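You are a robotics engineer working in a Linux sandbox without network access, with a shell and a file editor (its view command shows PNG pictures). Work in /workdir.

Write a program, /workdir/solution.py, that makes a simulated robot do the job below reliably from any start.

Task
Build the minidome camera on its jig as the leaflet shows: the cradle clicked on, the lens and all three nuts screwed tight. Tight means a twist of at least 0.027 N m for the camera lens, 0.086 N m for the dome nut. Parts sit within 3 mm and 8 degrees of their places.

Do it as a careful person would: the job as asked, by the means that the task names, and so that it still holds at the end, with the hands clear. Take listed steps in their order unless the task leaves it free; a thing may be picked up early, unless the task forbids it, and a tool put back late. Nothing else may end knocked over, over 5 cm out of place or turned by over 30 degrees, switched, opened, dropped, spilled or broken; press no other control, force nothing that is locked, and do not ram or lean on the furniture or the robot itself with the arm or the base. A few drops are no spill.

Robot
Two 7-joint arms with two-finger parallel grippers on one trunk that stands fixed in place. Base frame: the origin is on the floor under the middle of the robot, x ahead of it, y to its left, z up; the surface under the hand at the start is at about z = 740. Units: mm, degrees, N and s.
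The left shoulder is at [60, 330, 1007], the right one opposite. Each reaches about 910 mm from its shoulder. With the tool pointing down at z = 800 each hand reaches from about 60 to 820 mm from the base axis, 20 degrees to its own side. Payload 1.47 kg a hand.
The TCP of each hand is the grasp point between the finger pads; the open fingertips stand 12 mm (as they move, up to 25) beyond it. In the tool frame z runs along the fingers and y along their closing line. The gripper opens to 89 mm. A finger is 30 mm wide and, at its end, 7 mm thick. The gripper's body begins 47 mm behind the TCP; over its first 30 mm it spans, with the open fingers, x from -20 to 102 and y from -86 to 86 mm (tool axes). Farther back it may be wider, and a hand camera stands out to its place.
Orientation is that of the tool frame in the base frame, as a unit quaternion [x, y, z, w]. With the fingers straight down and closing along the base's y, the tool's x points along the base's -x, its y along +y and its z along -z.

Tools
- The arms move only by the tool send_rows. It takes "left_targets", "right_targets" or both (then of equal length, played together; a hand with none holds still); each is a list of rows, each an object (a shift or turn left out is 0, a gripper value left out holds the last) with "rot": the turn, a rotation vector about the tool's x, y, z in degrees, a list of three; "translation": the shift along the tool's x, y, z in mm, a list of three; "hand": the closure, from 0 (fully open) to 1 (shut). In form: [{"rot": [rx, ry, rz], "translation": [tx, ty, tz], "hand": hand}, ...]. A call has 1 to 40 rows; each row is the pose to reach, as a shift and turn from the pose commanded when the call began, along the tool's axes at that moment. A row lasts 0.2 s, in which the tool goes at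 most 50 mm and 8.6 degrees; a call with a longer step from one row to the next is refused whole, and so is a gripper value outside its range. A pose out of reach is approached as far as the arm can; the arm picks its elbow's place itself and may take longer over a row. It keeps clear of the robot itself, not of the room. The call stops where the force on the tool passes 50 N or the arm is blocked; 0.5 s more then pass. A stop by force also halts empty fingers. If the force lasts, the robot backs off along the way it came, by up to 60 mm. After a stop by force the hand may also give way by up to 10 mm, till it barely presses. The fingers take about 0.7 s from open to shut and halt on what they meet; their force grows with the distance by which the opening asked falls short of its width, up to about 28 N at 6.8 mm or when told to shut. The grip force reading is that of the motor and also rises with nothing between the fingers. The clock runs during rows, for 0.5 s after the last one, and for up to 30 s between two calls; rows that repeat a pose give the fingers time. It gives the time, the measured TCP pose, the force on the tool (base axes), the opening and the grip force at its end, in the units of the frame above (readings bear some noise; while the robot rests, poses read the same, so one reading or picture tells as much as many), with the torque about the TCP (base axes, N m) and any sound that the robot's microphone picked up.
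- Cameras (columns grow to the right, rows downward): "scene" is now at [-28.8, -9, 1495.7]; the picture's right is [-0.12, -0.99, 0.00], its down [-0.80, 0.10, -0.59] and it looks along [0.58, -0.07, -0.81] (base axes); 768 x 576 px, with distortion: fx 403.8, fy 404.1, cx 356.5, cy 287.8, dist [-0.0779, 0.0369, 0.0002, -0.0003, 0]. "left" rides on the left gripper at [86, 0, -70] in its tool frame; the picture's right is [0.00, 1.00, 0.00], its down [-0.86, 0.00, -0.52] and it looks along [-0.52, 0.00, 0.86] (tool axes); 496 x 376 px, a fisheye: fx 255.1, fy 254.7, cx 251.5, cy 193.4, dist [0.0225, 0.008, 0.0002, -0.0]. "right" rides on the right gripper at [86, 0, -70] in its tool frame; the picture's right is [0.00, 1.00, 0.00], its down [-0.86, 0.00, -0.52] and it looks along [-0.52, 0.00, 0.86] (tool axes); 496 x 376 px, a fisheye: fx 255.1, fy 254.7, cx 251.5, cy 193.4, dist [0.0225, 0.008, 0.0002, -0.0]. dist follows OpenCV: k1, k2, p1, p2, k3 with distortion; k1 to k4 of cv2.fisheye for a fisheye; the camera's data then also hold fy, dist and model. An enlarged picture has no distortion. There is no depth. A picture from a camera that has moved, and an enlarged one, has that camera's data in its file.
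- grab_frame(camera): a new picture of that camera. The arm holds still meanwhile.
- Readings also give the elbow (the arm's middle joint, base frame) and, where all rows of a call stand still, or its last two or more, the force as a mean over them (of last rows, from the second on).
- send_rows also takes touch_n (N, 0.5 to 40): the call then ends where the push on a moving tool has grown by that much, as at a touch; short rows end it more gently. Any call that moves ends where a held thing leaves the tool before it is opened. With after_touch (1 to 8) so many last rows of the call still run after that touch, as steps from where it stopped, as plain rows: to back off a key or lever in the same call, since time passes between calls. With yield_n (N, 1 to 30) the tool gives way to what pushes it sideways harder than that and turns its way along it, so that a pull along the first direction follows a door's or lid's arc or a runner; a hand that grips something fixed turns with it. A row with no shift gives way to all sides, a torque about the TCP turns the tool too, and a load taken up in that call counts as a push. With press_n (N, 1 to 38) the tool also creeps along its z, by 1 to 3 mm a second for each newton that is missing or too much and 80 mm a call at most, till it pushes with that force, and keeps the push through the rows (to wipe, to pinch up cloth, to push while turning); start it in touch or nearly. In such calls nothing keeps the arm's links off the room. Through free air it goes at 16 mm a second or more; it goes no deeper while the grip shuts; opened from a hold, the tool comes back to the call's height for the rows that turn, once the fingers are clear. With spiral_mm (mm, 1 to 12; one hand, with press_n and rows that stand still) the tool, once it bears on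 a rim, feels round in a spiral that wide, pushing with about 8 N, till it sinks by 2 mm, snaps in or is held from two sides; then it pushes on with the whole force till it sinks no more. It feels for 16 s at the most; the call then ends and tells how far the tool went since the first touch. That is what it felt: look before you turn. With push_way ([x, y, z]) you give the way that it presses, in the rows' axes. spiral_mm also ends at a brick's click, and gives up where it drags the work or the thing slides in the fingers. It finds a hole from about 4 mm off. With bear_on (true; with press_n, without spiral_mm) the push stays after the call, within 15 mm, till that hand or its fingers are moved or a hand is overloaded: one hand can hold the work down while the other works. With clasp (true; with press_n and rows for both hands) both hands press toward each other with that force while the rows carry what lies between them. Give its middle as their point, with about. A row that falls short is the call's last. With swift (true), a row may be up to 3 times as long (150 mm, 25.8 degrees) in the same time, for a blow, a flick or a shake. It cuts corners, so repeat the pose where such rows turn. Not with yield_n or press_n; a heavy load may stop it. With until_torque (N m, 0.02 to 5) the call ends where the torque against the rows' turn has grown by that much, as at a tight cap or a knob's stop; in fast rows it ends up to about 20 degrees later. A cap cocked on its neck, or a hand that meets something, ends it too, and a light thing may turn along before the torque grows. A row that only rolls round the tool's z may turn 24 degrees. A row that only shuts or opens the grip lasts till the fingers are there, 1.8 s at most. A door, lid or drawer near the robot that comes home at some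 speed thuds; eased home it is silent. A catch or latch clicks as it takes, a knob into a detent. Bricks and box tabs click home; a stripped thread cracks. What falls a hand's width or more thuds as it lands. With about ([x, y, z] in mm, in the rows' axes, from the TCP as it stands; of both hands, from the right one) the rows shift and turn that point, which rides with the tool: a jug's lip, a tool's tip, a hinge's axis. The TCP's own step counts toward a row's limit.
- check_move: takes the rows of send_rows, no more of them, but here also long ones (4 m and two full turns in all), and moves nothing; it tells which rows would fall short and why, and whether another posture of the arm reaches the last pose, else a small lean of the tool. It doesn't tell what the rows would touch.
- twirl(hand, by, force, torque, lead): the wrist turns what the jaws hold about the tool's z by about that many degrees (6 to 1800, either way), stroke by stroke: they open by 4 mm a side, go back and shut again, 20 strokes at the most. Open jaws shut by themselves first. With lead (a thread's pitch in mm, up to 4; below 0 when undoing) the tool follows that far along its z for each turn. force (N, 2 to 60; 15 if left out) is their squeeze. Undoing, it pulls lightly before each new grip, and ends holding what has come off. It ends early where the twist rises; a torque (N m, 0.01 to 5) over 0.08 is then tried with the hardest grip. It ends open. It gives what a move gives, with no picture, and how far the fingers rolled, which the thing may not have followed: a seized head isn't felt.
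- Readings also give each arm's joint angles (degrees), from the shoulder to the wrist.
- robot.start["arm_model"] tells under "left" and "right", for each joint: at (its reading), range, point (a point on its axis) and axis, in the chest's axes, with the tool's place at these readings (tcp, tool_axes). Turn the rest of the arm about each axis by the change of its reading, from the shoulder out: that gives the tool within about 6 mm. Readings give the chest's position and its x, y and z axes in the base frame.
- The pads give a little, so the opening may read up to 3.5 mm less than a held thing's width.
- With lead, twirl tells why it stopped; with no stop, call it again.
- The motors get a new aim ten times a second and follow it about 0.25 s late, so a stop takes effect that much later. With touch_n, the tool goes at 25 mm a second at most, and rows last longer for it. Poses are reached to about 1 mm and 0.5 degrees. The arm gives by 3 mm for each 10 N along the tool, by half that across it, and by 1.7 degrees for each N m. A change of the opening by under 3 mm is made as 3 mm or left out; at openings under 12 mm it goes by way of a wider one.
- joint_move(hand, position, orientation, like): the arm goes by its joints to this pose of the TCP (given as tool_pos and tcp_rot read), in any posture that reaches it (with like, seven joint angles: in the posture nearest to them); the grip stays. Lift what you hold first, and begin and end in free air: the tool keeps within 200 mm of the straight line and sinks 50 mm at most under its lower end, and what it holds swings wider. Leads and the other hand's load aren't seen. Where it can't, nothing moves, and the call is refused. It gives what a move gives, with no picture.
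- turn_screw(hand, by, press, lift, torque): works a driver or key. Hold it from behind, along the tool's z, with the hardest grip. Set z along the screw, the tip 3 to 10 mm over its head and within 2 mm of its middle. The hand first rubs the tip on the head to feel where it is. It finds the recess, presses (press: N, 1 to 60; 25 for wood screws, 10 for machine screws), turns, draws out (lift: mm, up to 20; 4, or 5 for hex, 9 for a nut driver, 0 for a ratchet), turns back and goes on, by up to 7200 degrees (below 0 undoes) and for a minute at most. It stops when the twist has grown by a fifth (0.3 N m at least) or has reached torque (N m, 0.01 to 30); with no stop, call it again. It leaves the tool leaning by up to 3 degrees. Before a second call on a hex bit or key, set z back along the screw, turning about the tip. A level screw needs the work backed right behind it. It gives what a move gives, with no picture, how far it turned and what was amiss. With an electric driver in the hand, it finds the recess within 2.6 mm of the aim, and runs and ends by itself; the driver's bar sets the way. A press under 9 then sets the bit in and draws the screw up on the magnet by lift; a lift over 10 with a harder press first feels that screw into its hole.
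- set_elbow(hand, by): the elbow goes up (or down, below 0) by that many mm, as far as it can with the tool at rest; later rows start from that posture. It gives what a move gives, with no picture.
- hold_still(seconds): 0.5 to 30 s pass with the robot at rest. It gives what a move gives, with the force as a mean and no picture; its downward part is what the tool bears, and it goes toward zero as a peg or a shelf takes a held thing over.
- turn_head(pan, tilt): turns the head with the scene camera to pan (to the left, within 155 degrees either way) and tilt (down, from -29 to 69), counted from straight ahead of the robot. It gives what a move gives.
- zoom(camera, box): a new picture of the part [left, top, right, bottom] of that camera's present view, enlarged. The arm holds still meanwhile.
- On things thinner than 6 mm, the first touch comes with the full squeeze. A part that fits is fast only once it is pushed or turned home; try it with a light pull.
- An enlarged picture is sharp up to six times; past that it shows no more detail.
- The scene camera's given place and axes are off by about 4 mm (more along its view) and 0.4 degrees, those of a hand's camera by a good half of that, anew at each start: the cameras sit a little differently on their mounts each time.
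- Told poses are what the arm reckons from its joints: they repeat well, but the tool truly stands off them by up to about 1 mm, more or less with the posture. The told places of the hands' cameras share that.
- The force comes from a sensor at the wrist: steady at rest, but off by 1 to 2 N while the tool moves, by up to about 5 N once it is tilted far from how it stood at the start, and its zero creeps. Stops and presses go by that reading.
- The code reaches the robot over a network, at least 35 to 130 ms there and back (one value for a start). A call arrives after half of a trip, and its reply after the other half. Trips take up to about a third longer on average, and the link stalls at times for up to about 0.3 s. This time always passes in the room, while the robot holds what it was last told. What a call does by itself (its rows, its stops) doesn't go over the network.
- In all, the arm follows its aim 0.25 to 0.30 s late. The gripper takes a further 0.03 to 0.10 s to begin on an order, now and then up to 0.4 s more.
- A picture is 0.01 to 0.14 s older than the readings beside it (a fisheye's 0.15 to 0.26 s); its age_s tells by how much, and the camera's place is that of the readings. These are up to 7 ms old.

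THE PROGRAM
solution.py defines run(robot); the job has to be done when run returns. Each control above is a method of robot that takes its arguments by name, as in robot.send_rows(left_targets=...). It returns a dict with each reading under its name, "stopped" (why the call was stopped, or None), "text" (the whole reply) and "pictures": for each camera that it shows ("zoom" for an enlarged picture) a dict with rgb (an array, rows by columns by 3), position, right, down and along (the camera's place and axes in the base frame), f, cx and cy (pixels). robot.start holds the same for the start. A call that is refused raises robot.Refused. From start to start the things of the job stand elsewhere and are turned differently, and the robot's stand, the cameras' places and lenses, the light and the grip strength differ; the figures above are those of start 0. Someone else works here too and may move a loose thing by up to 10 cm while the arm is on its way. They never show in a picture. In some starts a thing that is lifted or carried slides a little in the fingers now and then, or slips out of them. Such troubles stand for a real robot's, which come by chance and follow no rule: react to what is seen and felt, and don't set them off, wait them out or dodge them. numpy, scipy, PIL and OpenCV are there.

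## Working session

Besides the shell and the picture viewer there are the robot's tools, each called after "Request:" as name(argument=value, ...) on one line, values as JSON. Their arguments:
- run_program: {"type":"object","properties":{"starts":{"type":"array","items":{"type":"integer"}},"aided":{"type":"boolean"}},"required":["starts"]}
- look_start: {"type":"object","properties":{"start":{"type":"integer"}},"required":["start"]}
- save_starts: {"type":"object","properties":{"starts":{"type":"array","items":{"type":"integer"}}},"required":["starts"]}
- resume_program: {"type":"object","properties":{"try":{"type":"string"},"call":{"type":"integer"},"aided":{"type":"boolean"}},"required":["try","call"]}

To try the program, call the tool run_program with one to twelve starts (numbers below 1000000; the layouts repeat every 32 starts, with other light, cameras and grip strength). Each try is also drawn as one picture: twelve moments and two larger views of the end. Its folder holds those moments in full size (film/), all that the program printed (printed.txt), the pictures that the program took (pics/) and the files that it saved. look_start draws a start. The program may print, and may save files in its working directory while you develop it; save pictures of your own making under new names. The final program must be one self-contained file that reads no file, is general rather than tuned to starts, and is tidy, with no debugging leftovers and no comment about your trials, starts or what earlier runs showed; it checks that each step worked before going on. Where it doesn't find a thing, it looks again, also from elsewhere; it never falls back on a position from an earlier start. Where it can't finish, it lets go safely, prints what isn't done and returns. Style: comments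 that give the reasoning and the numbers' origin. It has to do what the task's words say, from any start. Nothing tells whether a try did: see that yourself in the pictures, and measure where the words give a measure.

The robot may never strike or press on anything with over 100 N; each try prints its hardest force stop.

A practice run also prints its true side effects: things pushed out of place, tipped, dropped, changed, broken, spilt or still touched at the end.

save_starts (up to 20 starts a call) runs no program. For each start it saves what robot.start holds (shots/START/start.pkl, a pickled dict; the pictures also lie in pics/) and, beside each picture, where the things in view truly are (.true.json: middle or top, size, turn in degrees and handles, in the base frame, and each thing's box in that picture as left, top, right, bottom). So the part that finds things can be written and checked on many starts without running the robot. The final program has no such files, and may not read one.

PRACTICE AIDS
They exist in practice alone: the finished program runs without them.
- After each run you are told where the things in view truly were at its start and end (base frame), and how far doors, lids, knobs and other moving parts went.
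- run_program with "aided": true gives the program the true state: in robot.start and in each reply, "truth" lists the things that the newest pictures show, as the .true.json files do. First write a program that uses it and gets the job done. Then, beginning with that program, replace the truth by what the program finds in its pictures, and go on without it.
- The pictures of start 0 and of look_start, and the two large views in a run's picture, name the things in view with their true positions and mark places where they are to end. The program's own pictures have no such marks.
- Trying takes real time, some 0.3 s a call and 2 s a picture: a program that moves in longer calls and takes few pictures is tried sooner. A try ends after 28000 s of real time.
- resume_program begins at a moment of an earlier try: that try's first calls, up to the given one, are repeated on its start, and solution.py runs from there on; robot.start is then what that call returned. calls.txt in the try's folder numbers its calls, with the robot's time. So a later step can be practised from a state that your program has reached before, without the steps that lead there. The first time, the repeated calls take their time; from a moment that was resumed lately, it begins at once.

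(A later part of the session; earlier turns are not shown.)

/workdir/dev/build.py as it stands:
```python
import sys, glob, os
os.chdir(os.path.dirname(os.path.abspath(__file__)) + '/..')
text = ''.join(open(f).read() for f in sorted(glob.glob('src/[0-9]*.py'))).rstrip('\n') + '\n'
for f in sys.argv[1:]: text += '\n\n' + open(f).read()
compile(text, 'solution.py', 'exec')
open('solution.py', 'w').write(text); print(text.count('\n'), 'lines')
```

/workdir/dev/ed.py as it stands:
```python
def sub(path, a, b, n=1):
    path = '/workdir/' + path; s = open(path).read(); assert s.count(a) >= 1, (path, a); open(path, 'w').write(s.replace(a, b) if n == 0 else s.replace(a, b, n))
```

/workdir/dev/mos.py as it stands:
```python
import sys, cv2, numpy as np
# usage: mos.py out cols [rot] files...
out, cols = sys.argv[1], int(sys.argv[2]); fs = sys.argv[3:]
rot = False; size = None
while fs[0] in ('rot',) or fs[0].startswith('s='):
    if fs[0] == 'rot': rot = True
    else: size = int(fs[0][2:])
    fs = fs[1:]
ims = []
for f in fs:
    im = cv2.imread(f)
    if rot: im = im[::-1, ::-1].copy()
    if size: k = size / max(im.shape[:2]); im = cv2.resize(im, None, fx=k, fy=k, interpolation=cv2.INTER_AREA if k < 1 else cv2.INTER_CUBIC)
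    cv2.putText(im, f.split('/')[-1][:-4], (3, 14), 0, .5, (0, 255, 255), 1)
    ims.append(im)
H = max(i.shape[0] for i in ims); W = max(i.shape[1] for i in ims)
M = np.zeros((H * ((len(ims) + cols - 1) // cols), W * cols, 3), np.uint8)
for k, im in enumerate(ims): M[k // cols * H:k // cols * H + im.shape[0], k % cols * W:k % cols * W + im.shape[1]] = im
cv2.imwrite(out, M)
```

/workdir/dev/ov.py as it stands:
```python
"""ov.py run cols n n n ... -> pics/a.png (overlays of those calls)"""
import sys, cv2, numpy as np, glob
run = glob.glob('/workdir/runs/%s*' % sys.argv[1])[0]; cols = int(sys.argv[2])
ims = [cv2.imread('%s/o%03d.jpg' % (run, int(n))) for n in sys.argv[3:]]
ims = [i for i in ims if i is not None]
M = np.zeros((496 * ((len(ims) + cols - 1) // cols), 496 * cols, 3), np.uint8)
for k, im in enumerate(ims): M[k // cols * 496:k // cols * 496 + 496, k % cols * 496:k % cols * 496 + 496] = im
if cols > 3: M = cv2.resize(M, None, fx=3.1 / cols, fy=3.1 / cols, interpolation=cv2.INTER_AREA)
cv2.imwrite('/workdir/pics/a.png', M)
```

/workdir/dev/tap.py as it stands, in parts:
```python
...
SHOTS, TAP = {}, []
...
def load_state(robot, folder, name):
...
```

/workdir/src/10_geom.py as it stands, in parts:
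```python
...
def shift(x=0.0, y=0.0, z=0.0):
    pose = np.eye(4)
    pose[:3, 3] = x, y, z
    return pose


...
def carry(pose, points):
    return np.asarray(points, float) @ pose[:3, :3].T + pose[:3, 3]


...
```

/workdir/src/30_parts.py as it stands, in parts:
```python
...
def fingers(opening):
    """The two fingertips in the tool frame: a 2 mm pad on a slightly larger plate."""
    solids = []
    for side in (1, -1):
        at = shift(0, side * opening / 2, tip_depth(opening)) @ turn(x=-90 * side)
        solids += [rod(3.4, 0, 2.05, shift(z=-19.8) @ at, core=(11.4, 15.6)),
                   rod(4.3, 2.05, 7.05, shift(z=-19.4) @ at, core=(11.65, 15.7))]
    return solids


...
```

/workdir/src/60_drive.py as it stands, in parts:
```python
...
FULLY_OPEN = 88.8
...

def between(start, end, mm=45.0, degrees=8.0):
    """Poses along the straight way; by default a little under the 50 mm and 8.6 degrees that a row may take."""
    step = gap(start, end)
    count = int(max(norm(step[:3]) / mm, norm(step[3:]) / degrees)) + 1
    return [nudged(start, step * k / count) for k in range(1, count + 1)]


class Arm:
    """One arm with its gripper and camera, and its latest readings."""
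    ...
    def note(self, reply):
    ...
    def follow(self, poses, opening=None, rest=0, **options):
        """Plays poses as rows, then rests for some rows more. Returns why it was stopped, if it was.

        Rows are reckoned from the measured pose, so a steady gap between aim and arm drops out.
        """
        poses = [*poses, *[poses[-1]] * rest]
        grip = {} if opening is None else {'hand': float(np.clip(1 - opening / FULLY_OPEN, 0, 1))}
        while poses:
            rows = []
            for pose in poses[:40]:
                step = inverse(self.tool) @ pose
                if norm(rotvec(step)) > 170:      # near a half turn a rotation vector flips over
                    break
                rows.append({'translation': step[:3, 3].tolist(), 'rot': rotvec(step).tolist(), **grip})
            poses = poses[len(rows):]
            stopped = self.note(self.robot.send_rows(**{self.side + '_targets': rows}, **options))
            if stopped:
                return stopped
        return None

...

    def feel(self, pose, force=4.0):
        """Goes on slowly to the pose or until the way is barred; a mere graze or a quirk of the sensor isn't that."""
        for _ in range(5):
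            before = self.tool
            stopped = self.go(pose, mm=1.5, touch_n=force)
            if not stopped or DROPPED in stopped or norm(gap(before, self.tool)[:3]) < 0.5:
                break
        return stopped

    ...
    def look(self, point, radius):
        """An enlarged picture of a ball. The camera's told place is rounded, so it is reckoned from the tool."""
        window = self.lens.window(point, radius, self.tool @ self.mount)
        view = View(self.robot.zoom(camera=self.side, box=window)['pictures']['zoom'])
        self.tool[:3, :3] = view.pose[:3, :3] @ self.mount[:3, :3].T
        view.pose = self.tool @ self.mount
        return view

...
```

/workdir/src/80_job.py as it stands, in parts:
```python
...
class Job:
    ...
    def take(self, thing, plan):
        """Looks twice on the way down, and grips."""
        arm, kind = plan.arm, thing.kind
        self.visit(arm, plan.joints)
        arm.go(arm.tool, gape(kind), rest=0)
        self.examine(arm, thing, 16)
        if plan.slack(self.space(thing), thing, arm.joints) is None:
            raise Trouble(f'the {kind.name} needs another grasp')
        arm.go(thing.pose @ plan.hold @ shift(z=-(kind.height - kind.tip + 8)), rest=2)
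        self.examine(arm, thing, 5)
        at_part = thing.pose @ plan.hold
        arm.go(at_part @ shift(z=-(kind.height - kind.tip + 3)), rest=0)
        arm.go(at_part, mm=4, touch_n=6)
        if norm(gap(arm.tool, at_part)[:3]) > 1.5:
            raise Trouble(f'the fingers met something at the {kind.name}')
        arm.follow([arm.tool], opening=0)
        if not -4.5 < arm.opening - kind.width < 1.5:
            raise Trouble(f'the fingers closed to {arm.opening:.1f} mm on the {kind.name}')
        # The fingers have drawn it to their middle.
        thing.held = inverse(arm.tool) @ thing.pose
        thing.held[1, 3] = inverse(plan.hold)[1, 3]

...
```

```bash
cd /workdir; cut -c1-190 runs/016_start9/printed.txt | sed -n 12,62p; python3 dev/ov.py 016_start9 2 57 59; ls runs/016_start9/film
```

```text
      fit 20 other [ -0.71  36.73 102.91] yaw -90.0 lean 31.2 sup 0.83 | moved [-0.71 -0.63 -1.5  -0.01] | free lean 29.7 0.94
   21    38s r 5 rows hand 0.77  -> [499.6, -60.6, 770.1] F[0.2, -0.5, -0.2] Tz0.000 w19.9/0 
   22    40s r 7 rows {'touch_n': 3} -> [500.5, -60.0, 764.6] F[0.3, -0.3, 0.2] Tz-0.010 w19.6/0 stopped in row 6 (right hand): TOUCH
   23    42s r 4 rows {'touch_n': 3} -> [500.0, -59.3, 764.7] F[-0.1, -0.6, 0.5] Tz0.010 w19.9/0 stopped in row 4 (right hand): TOUCH
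   24    43s r 4 rows {'touch_n': 3} -> [500.3, -59.5, 764.7] F[0.2, -0.7, 0.1] Tz0.000 w19.6/0 stopped in row 3 (right hand): TOUCH
   25    44s r 3 rows  -> [499.6, -61.1, 865.1] F[0.4, -0.8, 0.1] Tz-0.010 w19.9/0 
   26    47s r joint_move  dq 1 -> [350.4, -305.3, 1179.8] F[0.3, -0.2, -0.4] Tz-0.010 w19.9/0 
   27    49s l joint_move  dq 0 -> [500.0, -60.4, 865.6] F[0.0, 0.1, 0.6] Tz0.000 w88.8/0 
   28    50s l 2 rows  -> [499.8, -60.1, 865.3] F[-0.1, 0.2, 0.4] Tz0.000 w88.8/0 
      fit 29 other [  0.8   38.04 103.2 ] yaw -89.8 lean 31.2 sup 0.78 | moved [ 0.8   0.69 -1.2   0.21] | free lean 30.6 0.88
   30    53s l 5 rows hand 0.77  -> [500.4, -59.6, 771.0] F[0.0, 0.3, 0.2] Tz0.000 w19.6/0 
   31    55s l 8 rows {'touch_n': 3} -> [500.4, -60.2, 765.5] F[-0.1, 1.0, 1.4] Tz0.000 w19.6/0 stopped in row 7 (left hand): TOUCH
   32    56s l 4 rows {'touch_n': 3} -> [500.3, -60.3, 765.5] F[-0.3, 0.1, 0.8] Tz0.000 w19.9/0 stopped in row 4 (left hand): TOUCH
   33    57s l 3 rows  -> [499.9, -59.6, 864.7] F[-0.1, 0.1, -0.2] Tz0.000 w19.6/0 
== 0_base after call 33 levels [np.float64(0.6), np.float64(-0.2)] cpu 18
   plan right tilt 0 0.1s yaw -43 -> -180 goal [646.37 -40.35 752.  ] [ 46.  19.  -0. 111.  -0.  50. -92.]
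   34    60s l joint_move  dq 1 -> [350.0, 330.5, 1180.0] F[0.3, 0.1, 0.2] Tz0.000 w19.6/0 
   35    61s r joint_move  dq 4 -> [463.8, -99.0, 983.0] F[0.5, -0.3, -0.3] Tz-0.020 w19.9/0 
   36    62s r joint_move  dq 2 -> [431.2, 49.5, 860.7] F[-0.1, -0.1, -0.2] Tz0.000 w19.9/0 
   37    64s r 1 rows hand 0.00  -> [432.0, 49.5, 860.7] F[0.0, -0.5, 0.0] Tz0.010 w88.8/0 
      fit 38 base [434.34  47.62 738.65] yaw 137.0 lean 0.0 sup 0.82 | moved [-0.81  1.2  -1.35 -0.15] | free lean 0.3 0.83
        -> [433.87  48.06 740.  ] moved [-1.28  1.64 -0.15] rise -1.35
   39    66s r 4 rows  -> [431.0, 51.0, 793.2] F[-0.1, -0.5, -0.2] Tz-0.010 w88.8/0 
      fit 40 base [434.46  47.84 739.05] yaw 137.0 lean 0.0 sup 0.83 | moved [ 0.59 -0.22 -0.95  0.03] | free lean 0.4 0.84
        -> [433.91  48.36 740.  ] moved [0.05 0.3  0.03] rise -0.95
   41    68s r 1 rows  -> [431.3, 51.1, 788.8] F[0.2, -0.5, -0.4] Tz-0.010 w88.8/0 
   42    70s r 9 rows {'touch_n': 6} -> [430.1, 51.4, 759.7] F[0.1, -0.5, 0.0] Tz0.000 w88.8/0 
   43    72s r 1 rows hand 1.00  -> [430.1, 51.5, 759.8] F[-0.2, -1.0, 1.4] Tz0.000 w84.0/28 
   44    77s r 23 rows  -> [651.7, -39.6, 794.9] F[0.0, -0.7, -1.8] Tz-0.010 w84.0/27 
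      fit 45 base [645.77 -39.81 773.88] yaw 0.4 lean 0.3 sup 0.78 | moved [-0.87 -0.01 -1.25 -0.1 ] | free lean 0.4 0.79
        -> [647.19 -39.79 775.13] moved [ 0.54  0.01 -0.1 ] rise -1.25
      fit 45 jig [650.38 -39.82 750.77] yaw 0.0 lean 0.0 sup 0.52 | moved [ 1.66  0.52 -1.23  0.  ] | free lean 1.3 0.50
        -> [650.77 -39.82 752.  ] moved [2.05 0.53 0.  ] rise -1.23
   46    79s r 3 rows  -> [652.8, -39.4, 790.2] F[0.2, -0.7, -1.8] Tz-0.010 w84.0/28 
   47    81s r 3 rows  -> [653.1, -39.7, 786.5] F[-0.3, -0.7, -2.0] Tz-0.010 w84.0/27 
   48    82s r 2 rows  -> [652.2, -40.0, 784.1] F[0.1, -0.8, -1.7] Tz-0.010 w84.0/28 
   49    84s r 9 rows {'touch_n': 4.0} -> [653.3, -39.5, 773.3] F[-2.2, 0.1, 0.3] Tz0.020 w84.0/28 
   inserted to 1.52 off [ 0.4   0.19 -0.2 ]
   50    85s r 1 rows hand 0.00  -> [653.3, -39.6, 772.2] F[0.2, -0.5, 0.0] Tz-0.010 w88.8/0 
   51    87s r 5 rows  -> [653.3, -39.2, 813.0] F[0.3, -0.7, -0.1] Tz-0.010 w88.8/0 
      fit 52 base [647.57 -39.55 750.82] yaw -0.2 lean 0.0 sup 0.81 | moved [-0.85  0.27 -1.18 -0.19] | free lean 0.3 0.82
        -> [648.45 -39.54 752.  ] moved [ 0.03  0.28 -0.19] rise -1.18
   53    88s r 2 rows  -> [653.5, -39.7, 874.5] F[-0.4, -0.5, 0.4] Tz-0.010 w88.8/0 
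== 1_ring after call 53 levels [np.float64(0.6), np.float64(-0.2)] cpu 21
   plan left tilt 0 0.1s yaw 120 -> 120 goal [648.45 -39.54 764.  ] [ 17.  50.  -0.  58.   0.  72. -43.]
   54    91s r joint_move  dq 1 -> [349.7, -305.2, 1179.9] F[0.0, -0.6, -0.1] Tz0.000 w88.8/0 
   55    95s l joint_move  dq 0 -> [713.8, 129.4, 877.1] F[-0.1, 0.1, 0.3] Tz0.000 w19.6/0 
   56    96s l 1 rows hand 0.76  -> [713.7, 129.8, 877.5] F[-0.3, 0.1, 0.3] Tz0.000 w19.6/0 
      fit 57 ring [747.74 151.18 750.58] yaw -0.2 lean 0.0 sup 0.87 | moved [ 1.96  3.07 -1.42  0.  ] | free lean 0.4 0.86
        -> [747.81 150.48 752.  ] moved [2.03 2.37 0.  ] rise -1.42
   58    97s l 4 rows  -> [715.5, 131.9, 788.4] F[0.0, 0.2, 0.3] Tz0.000 w19.6/0 
00_0s.png
01_6s.png
02_15s.png
03_35s.png
04_40s.png
05_53s.png
06_60s.png
07_72s.png
08_77s.png
09_84s.png
10_97s.png
11_101s.png
```

View /workdir/pics/a.png

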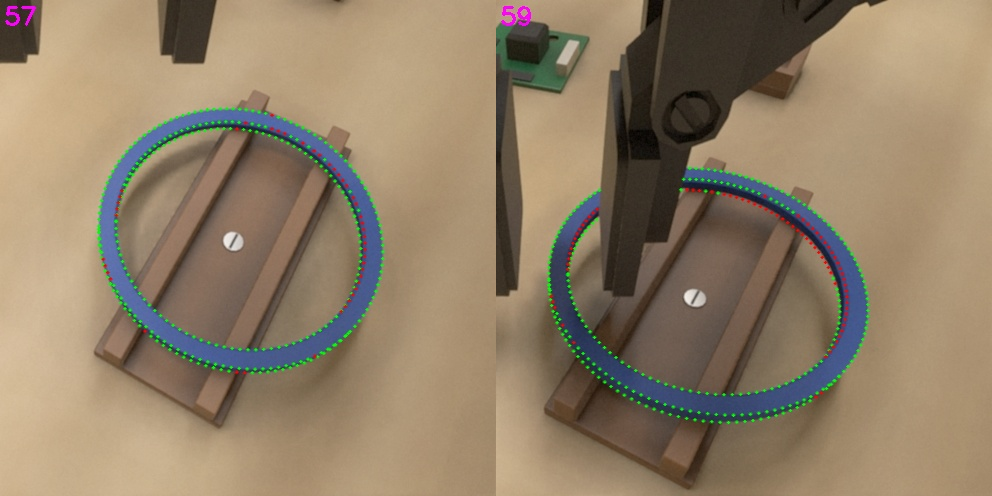

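View /workdir/runs/016_start9/film.png

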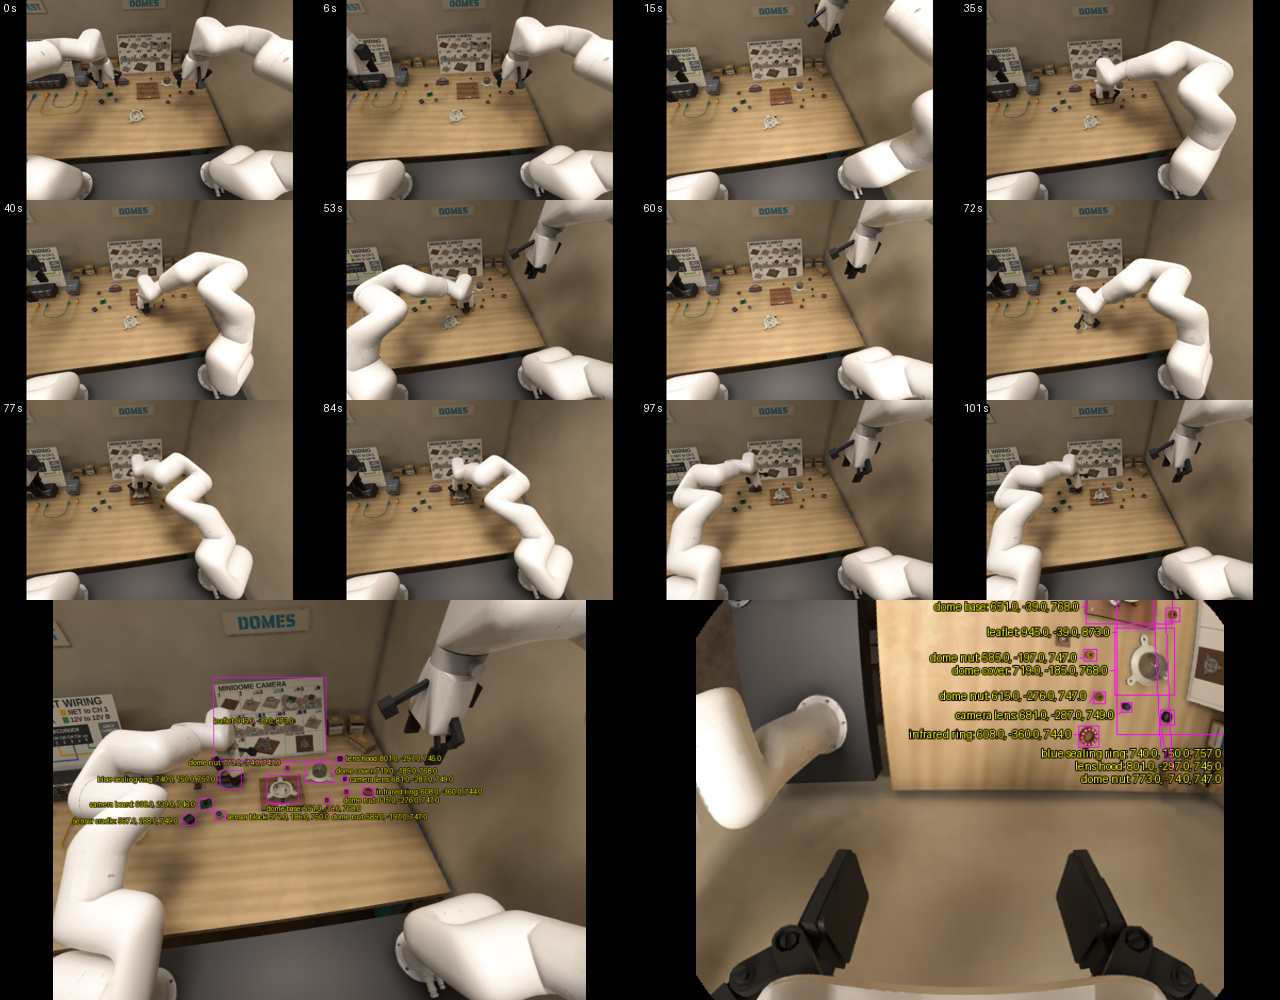

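```bash
cd /workdir; cat > /tmp/tail.py <<'EOF'
def _run(robot):
    job = load_state(robot.real, '016_start9', '1_ring'); robot = TAP[0]
    arm = job.left
    def pic(name):
        v = arm.look(carry(arm.tool, [0, 0, 23]), 26); cv2.imwrite(name + '.jpg', v.rgb[::-1, ::-1, ::-1])
    pic('p0')
    for k, o in enumerate((14, 10, 6, 3, 0)):
        arm.follow([arm.tool], opening=o); pic('p%d' % (k + 1))
EOF
python3 dev/build.py dev/tap.py /tmp/tail.py
```

```text
1528 lines
```

Request:
resume_program(try="016_start9", call=61)

```text
start 9: the program ran to its end; ended at 106 s after 11 calls; force stops 0; side effects: md seal is still touched; picture: runs/017_start9/film.png
truly, at the start (base frame, mm): dome base middle [433.0, 50.0, 756.0], turned 47.0 degrees; blue sealing ring middle [748.0, 151.0, 754.0], turned -90.0 degrees; camera board middle [638.0, 239.0, 746.0], turned 103.0 degrees; sensor block middle [572.0, 186.0, 750.0], turned -63.0 degrees; infrared ring middle [608.0, -360.0, 744.0], turned -81.0 degrees; lens hood middle [801.0, -297.0, 745.0], turned -92.0 degrees; dome cover middle [719.0, -185.0, 768.0], turned 17.0 degrees; sensor cradle middle [567.0, 288.0, 749.0], turned 131.0 degrees; camera lens middle [681.0, -287.0, 749.0], turned -120.0 degrees; dome nut middle [615.0, -276.0, 747.0], turned -51.0 degrees; dome nut middle [773.0, -74.0, 747.0], turned 107.0 degrees; dome nut middle [585.0, -197.0, 747.0], turned 45.0 degrees; yellow network plug middle [662.0, 426.0, 746.0], turned -90.0 degrees; green power plug middle [660.0, 491.0, 746.0], turned -90.0 degrees
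truly, at the end (base frame, mm): dome base middle [651.0, -39.0, 768.0], turned -90.0 degrees; blue sealing ring middle [747.0, 149.0, 754.0], turned -91.0 degrees; camera board middle [638.0, 239.0, 746.0], turned 103.0 degrees; sensor block middle [572.0, 186.0, 750.0], turned -63.0 degrees; infrared ring middle [608.0, -360.0, 744.0], turned -81.0 degrees; lens hood middle [801.0, -297.0, 745.0], turned -92.0 degrees; dome cover middle [719.0, -185.0, 768.0], turned 17.0 degrees; sensor cradle middle [567.0, 288.0, 749.0], turned 131.0 degrees; camera lens middle [681.0, -287.0, 749.0], turned -120.0 degrees; dome nut middle [615.0, -276.0, 747.0], turned -51.0 degrees; dome nut middle [773.0, -74.0, 747.0], turned 107.0 degrees; dome nut middle [585.0, -197.0, 747.0], turned 45.0 degrees; leaflet middle [945.0, -39.0, 873.0], turned -90.0 degrees; yellow network plug middle [662.0, 426.0, 746.0], turned -90.0 degrees; gel crimp carton middle [993.0, 251.0, 757.0], turned -92.0 degrees; gland carton middle [988.0, 366.0, 777.0], turned -85.0 degrees
   55   101s l 1 rows hand 0.84  -> [715.1, 130.9, 777.4] F[0.0, 0.2, 0.4] Tz0.000 w13.7/0 
   57   102s l 1 rows hand 0.89  -> [715.1, 130.9, 777.4] F[0.0, 0.0, 0.2] Tz-0.010 w9.5/0 
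   59   104s l 1 rows hand 0.93  -> [715.1, 130.9, 777.4] F[0.1, 0.1, 0.2] Tz0.000 w8.1/22 
   61   105s l 1 rows hand 0.97  -> [715.1, 130.9, 777.4] F[0.1, 0.0, 0.4] Tz0.000 w8.1/21 
   63   106s l 1 rows hand 1.00  -> [715.1, 130.9, 777.4] F[0.0, 0.1, 0.2] Tz0.000 w8.1/21
```

```bash
cd /workdir; python3 dev/mos.py pics/a.png 3 runs/017_start9/p[0-5].jpg
```

```text
(no output)
```

View /workdir/pics/a.png

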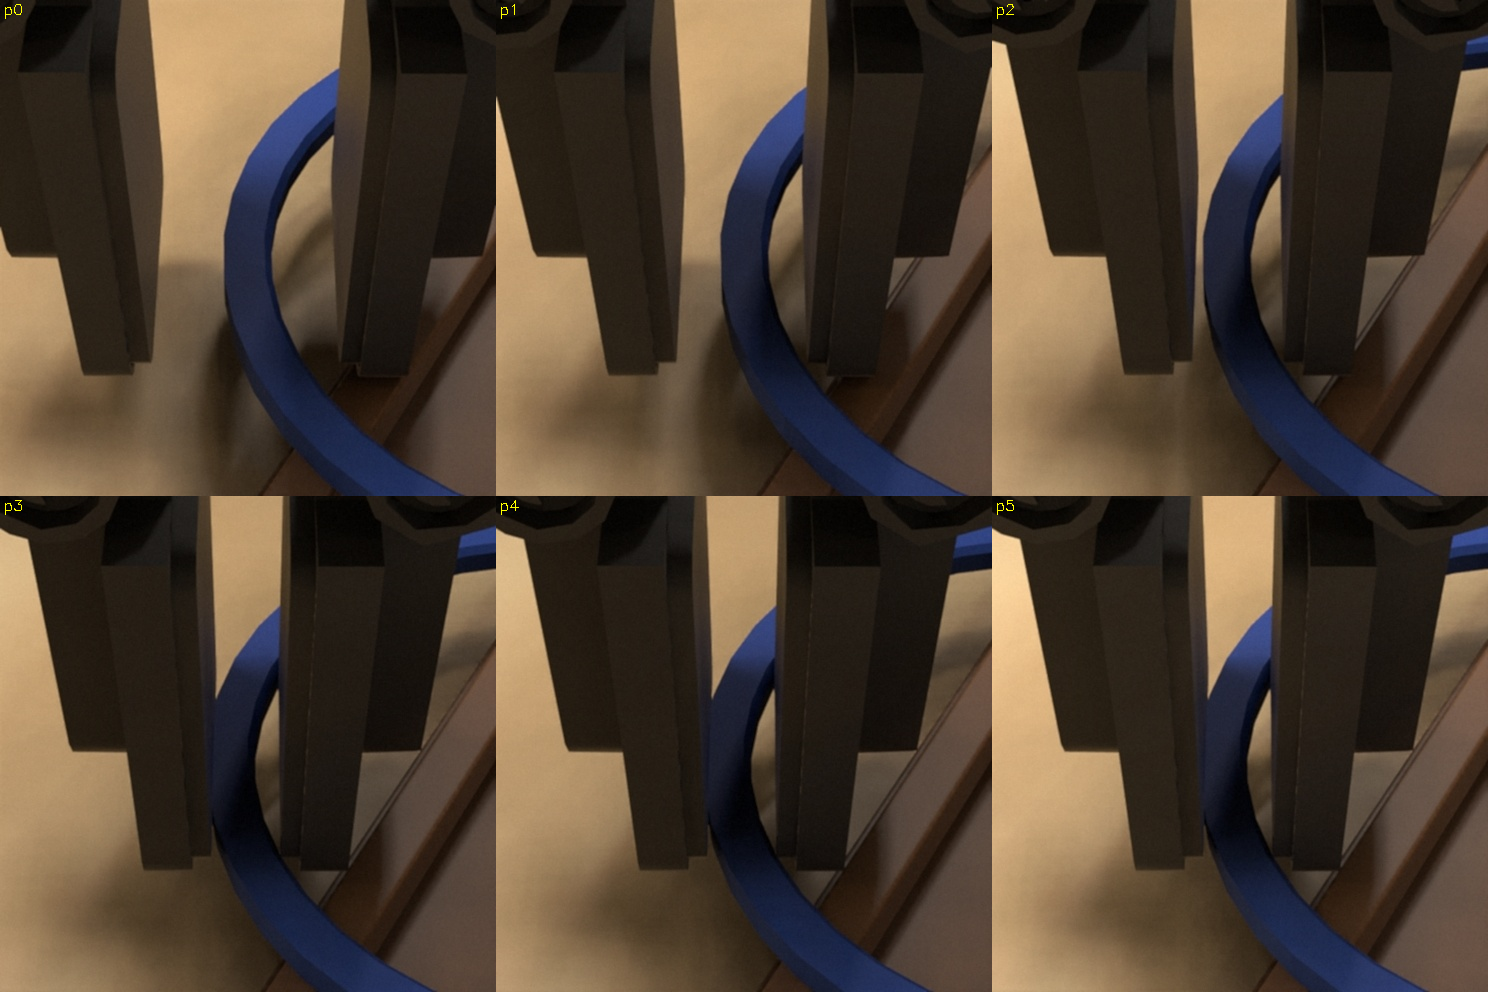

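```bash
cd /workdir; cat > /tmp/e1.py <<'EOF'
exec(open('/workdir/dev/ed.py').read())
sub('src/30_parts.py', "shift(z=-19.8) @ at", "shift(z=-21.1) @ at")
sub('src/30_parts.py', "shift(z=-19.4) @ at", "shift(z=-20.7) @ at")
sub('src/60_drive.py', '''        grip = {} if opening is None else {'hand': float(np.clip(1 - opening / FULLY_OPEN, 0, 1))}
''', '''        grip = {} if opening is None else closure(opening)
''')
sub('src/60_drive.py', '''def between(start''', '''def closure(opening):
    return {'hand': float(np.clip(1 - opening / FULLY_OPEN, 0, 1))}


def between(start''')
sub('src/60_drive.py', '''    def feel(self''', '''    def grip(self, width):
        """Shuts in steps, since fingers at full speed flick a light part away. Tells whether they hold that width."""
        rows = [closure(opening) for opening in (width + 2, width - 2, 0)]
        self.note(self.robot.send_rows(**{self.side + '_targets': rows}))
        return -3.5 < self.opening - width < 1.5

    def feel(self''')
sub('src/80_job.py', '''        arm.follow([arm.tool], opening=0)
        if not -4.5 < arm.opening - kind.width < 1.5:
''', '''        if not arm.grip(kind.width):
''')
EOF
python3 /tmp/e1.py; echo 'KEEP = True' > /tmp/tail.py; python3 dev/build.py dev/tap.py /tmp/tail.py
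```

```text
1530 lines
```

Request:
run_program(starts=[9,0])

```text
start 9: the program ran to its end; ended at 353 s after 208 calls; force stops 0; side effects: md hood is still touched; picture: runs/018_start9/film.png
truly, at the start (base frame, mm): dome base middle [433.0, 50.0, 756.0], turned 47.0 degrees; blue sealing ring middle [748.0, 151.0, 754.0], turned -90.0 degrees; camera board middle [638.0, 239.0, 746.0], turned 103.0 degrees; sensor block middle [572.0, 186.0, 750.0], turned -63.0 degrees; infrared ring middle [608.0, -360.0, 744.0], turned -81.0 degrees; lens hood middle [801.0, -297.0, 745.0], turned -92.0 degrees; dome cover middle [719.0, -185.0, 768.0], turned 17.0 degrees; sensor cradle middle [567.0, 288.0, 749.0], turned 131.0 degrees; camera lens middle [681.0, -287.0, 749.0], turned -120.0 degrees; dome nut middle [615.0, -276.0, 747.0], turned -51.0 degrees; dome nut middle [773.0, -74.0, 747.0], turned 107.0 degrees; dome nut middle [585.0, -197.0, 747.0], turned 45.0 degrees; yellow network plug middle [662.0, 426.0, 746.0], turned -90.0 degrees; green power plug middle [660.0, 491.0, 746.0], turned -90.0 degrees
truly, at the end (base frame, mm): dome base middle [651.0, -39.0, 768.0], turned -90.0 degrees; blue sealing ring middle [648.0, -40.0, 766.0], turned -90.0 degrees; camera board middle [649.0, -39.0, 770.0], turned -92.0 degrees; sensor block middle [649.0, -39.0, 788.0], turned -92.0 degrees; infrared ring middle [649.0, -39.0, 797.0], turned -60.0 degrees; lens hood middle [801.0, -297.0, 746.0], turned -93.0 degrees; dome cover middle [719.0, -185.0, 768.0], turned 17.0 degrees; sensor cradle middle [649.0, -39.0, 776.0], turned 88.0 degrees; camera lens middle [649.0, -39.0, 803.0], turned -93.0 degrees; dome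 nut middle [615.0, -276.0, 747.0], turned -51.0 degrees; dome nut middle [773.0, -74.0, 747.0], turned 107.0 degrees; dome nut middle [585.0, -197.0, 747.0], turned 45.0 degrees; drying sachet carton middle [878.0, -414.0, 757.0], turned -152.0 degrees; dome screw carton middle [988.0, -314.0, 777.0], turned -87.0 degrees; grommet carton middle [983.0, -414.0, 777.0], turned -96.0 degrees; leaflet middle [945.0, -39.0, 873.0], turned -90.0 degrees
40.3, 845.5] F[0.4, -0.5, -0.5] Tz0.000 w38.4/28 
  194   333s r 3 rows  -> [647.9, -40.3, 842.3] F[0.3, -1.1, -0.5] Tz-0.010 w38.4/28 
  195   334s r 2 rows  -> [648.2, -40.2, 839.2] F[0.4, -0.7, -0.2] Tz-0.010 w38.4/28 
  196   338s r 17 rows {'touch_n': 4.0} -> [648.5, -39.8, 818.3] F[-0.1, -1.0, 2.5] Tz0.000 w38.4/27 
   inserted to -0.1 off [0.4  0.25 0.13]
  197   339s r 1 rows hand 0.39  -> [648.0, -39.7, 816.7] F[0.1, -0.8, -0.3] Tz-0.010 w54.0/0 
  198   341s r 4 rows  -> [647.6, -40.3, 838.6] F[0.1, -0.8, -0.2] Tz-0.010 w54.0/0 
      fit 199 ir [648.46 -39.93 793.86] yaw 30.4 lean 0.0 sup 0.94 | moved [0.91 0.29 0.76 0.33] | free lean 0.4 0.94
        -> [647.91 -40.07 793.1 ] moved [0.36 0.15 0.33] rise 0.76
  200   343s r 1 rows  -> [647.6, -41.0, 873.6] F[0.3, -0.6, -0.2] Tz0.000 w54.0/0 
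== 7_hood after call 200 levels [np.float64(0.6), np.float64(0.0)] cpu 27
   plan right tilt 8 0.0s yaw -180 -> -150 goal [647.55 -40.22 801.1 ] [ 3. 54. -0. 55. -0. 64.  3.]
  201   345s r joint_move  dq 0 -> [785.6, -295.2, 869.0] F[-0.2, -0.7, -0.3] Tz0.010 w54.0/0 
  202   347s r 1 rows hand 0.56  -> [785.6, -296.3, 867.5] F[0.2, -1.0, 0.0] Tz0.010 w38.9/0 
      fit 203 hood [ 799.09 -297.29  740.26] yaw 0.1 lean 0.0 sup 0.85 | moved [ 0.03 -1.22  0.26  0.  ] | free lean 0.4 0.87
        -> [ 799.01 -297.29  740.  ] moved [-0.05 -1.22  0.  ] rise 0.26
  204   349s r 4 rows  -> [797.6, -297.2, 784.3] F[0.2, -0.7, -0.2] Tz0.000 w38.9/0 
      fit 205 hood [ 799.39 -297.33  740.4 ] yaw 0.1 lean 0.0 sup 0.80 | moved [ 0.37 -0.04  0.4   0.  ] | free lean 0.3 0.79
        -> [ 799.14 -297.33  740.  ] moved [ 0.13 -0.04  0.  ] rise 0.40
  206   350s r 1 rows  -> [798.5, -297.4, 780.7] F[0.4, -0.8, -0.2] Tz0.010 w38.9/0 
  207   351s r 5 rows {'touch_n': 6} -> [799.8, -297.6, 768.0] F[0.3, -0.6, -0.3] Tz0.010 w38.9/0 
  208   353s r 3 rows hand 1.00  -> [799.8, -297.4, 768.1] F[0.4, -0.8, 0.1] Tz0.010 w13.7/28 
Traceback (most recent call last):
  File "solution.py", line 1526, in run
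    try: _run(TAP[0])
         ~~~~^^^^^^^^
  File "solution.py", line 1450, in run
    job.mount(kind)
    ~~~~~~~~~^^^^^^
  File "solution.py", line 1516, in mount
    return _mount(self, kind)
  File "solution.py", line 1431, in mount
    self.take(thing, plan)
    ~~~~~~~~~^^^^^^^^^^^^^
  File "solution.py", line 1310, in take
    raise Trouble(f'the fingers closed to {arm.opening:.1f} mm on the {kind.name}')
<run_path>.Trouble: the fingers closed to 13.7 mm on the lens hood

start 0: the program ran to its end; ended at 150 s after 96 calls; force stops 0; side effects: none; picture: runs/018_start0/film.png
truly, at the start (base frame, mm): dome base middle [450.0, -53.0, 756.0], turned 93.0 degrees; blue sealing ring middle [748.0, 151.0, 754.0], turned -90.0 degrees; camera board middle [607.0, 177.0, 746.0], turned -30.0 degrees; sensor block middle [340.0, 188.0, 750.0], turned 99.0 degrees; infrared ring middle [361.0, -315.0, 744.0], turned -104.0 degrees; lens hood middle [840.0, -314.0, 745.0], turned -23.0 degrees; dome cover middle [746.0, -187.0, 768.0], turned -73.0 degrees; sensor cradle middle [541.0, 70.0, 749.0], turned 94.0 degrees; camera lens middle [558.0, -299.0, 749.0], turned 53.0 degrees; dome nut middle [711.0, -382.0, 747.0], turned -92.0 degrees; dome nut middle [666.0, -344.0, 747.0], turned -66.0 degrees; dome nut middle [577.0, -159.0, 747.0], turned 57.0 degrees
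truly, at the end (base frame, mm): dome base middle [651.0, -39.0, 768.0], turned -90.0 degrees; blue sealing ring middle [649.0, -42.0, 768.0], turned -90.0 degrees; camera board middle [649.0, -39.0, 770.0], turned -90.0 degrees; sensor block middle [340.0, 188.0, 750.0], turned 99.0 degrees; infrared ring middle [361.0, -315.0, 744.0], turned -104.0 degrees; lens hood middle [840.0, -314.0, 745.0], turned -23.0 degrees; dome cover middle [746.0, -187.0, 768.0], turned -73.0 degrees; sensor cradle middle [508.0, 23.0, 749.0], turned 71.0 degrees; camera lens middle [558.0, -299.0, 749.0], turned 53.0 degrees; dome nut middle [711.0, -382.0, 747.0], turned -92.0 degrees; dome nut middle [666.0, -344.0, 747.0], turned -66.0 degrees; dome nut middle [577.0, -159.0, 747.0], turned 57.0 degrees; yellow network plug middle [662.0, 426.0, 746.0], turned -90.0 degrees; leaflet middle [945.0, -39.0, 873.0], turned -90.0 degrees; green power plug middle [660.0, 491.0, 746.0], turned -90.0 degrees
9.4] F[-0.3, 0.0, -0.3] Tz-0.010 w13.9/28 
   84   134s l 2 rows  -> [650.4, -37.3, 806.9] F[-0.2, 0.1, -0.1] Tz0.000 w13.9/28 
   85   135s l 3 rows  -> [649.5, -38.7, 803.4] F[-0.3, -0.1, -0.2] Tz-0.010 w13.9/28 
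   86   137s l 6 rows {'touch_n': 4.0} -> [649.8, -38.0, 796.4] F[-0.3, 0.1, 0.1] Tz0.000 w13.9/28 
   inserted to 1.7 off [-0.19  0.54 -0.01]
   87   138s l 1 rows hand 0.68  -> [649.7, -37.9, 796.4] F[-0.5, -0.1, 0.1] Tz0.000 w27.9/0 
   88   139s l 4 rows  -> [649.4, -38.3, 818.0] F[-0.4, 0.3, 0.1] Tz-0.010 w27.9/0 
      fit 89 board [647.56 -38.48 762.34] yaw -0.3 lean 0.0 sup 0.83 | moved [-0.98 -0.01 -1.66 -0.16] | free lean 0.5 0.85
        -> [648.71 -38.5  764.  ] moved [ 0.17 -0.02 -0.16] rise -1.66
   90   141s l 2 rows  -> [649.8, -38.6, 874.8] F[-0.4, 0.1, 0.5] Tz-0.010 w27.9/0 
== 3_cradle after call 90 levels [np.float64(-0.1), np.float64(0.3)] cpu 21
   plan right tilt 0 0.0s yaw -176 -> 180 goal [648.71 -38.5  766.  ] [40. 35. -0. 83.  0. 61. 36.]
   91   144s l joint_move  dq 1 -> [349.8, 330.3, 1179.6] F[-0.4, 0.0, 0.1] Tz-0.010 w27.9/0 
   92   147s r joint_move  dq 0 -> [542.1, 69.5, 872.4] F[-0.1, 0.3, -0.1] Tz0.000 w88.7/0 
   93   148s r 1 rows hand 0.51  -> [542.1, 69.5, 872.3] F[-0.2, 0.2, 0.1] Tz0.000 w43.2/0 
      fit 94 cradle [540.21  69.88 740.86] yaw 3.7 lean 0.0 sup 0.93 | moved [-1.95  0.36  0.86 -0.17] | free lean 0.1 0.93
        -> [539.81  69.87 740.  ] moved [-2.35  0.34 -0.17] rise 0.86
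   95   150s r 4 rows  -> [539.4, 69.9, 792.3] F[-0.3, -0.1, 0.1] Tz0.000 w43.2/0 
      fit 96 cradle [539.98  67.34 737.64] yaw 8.3 lean 0.0 sup 0.09 | moved [ 0.17 -2.52 -2.36  4.53] | free lean 1.5 0.09
        -> [541.78  67.48 740.  ] moved [ 1.97 -2.39  4.53] rise -2.36
      fit 96 cradle [541.96  82.53 755.6 ] yaw 1.7 lean 20.2 sup 0.17 | moved [ 2.15 12.66  8.6  -1.97] | free lean 20.3 0.16
Traceback (most recent call last):
  File "solution.py", line 1526, in run
    try: _run(TAP[0])
         ~~~~^^^^^^^^
  File "solution.py", line 1450, in run
    job.mount(kind)
    ~~~~~~~~~^^^^^^
  File "solution.py", line 1516, in mount
    return _mount(self, kind)
  File "solution.py", line 1431, in mount
    self.take(thing, plan)
    ~~~~~~~~~^^^^^^^^^^^^^
  File "solution.py", line 1303, in take
    self.examine(arm, thing, 5)
    ~~~~~~~~~~~~^^^^^^^^^^^^^^^
  File "solution.py", line 1241, in examine
    raise Trouble(f'the {kind.name} is not where it was')
<run_path>.Trouble: the sensor cradle is not where it was
```

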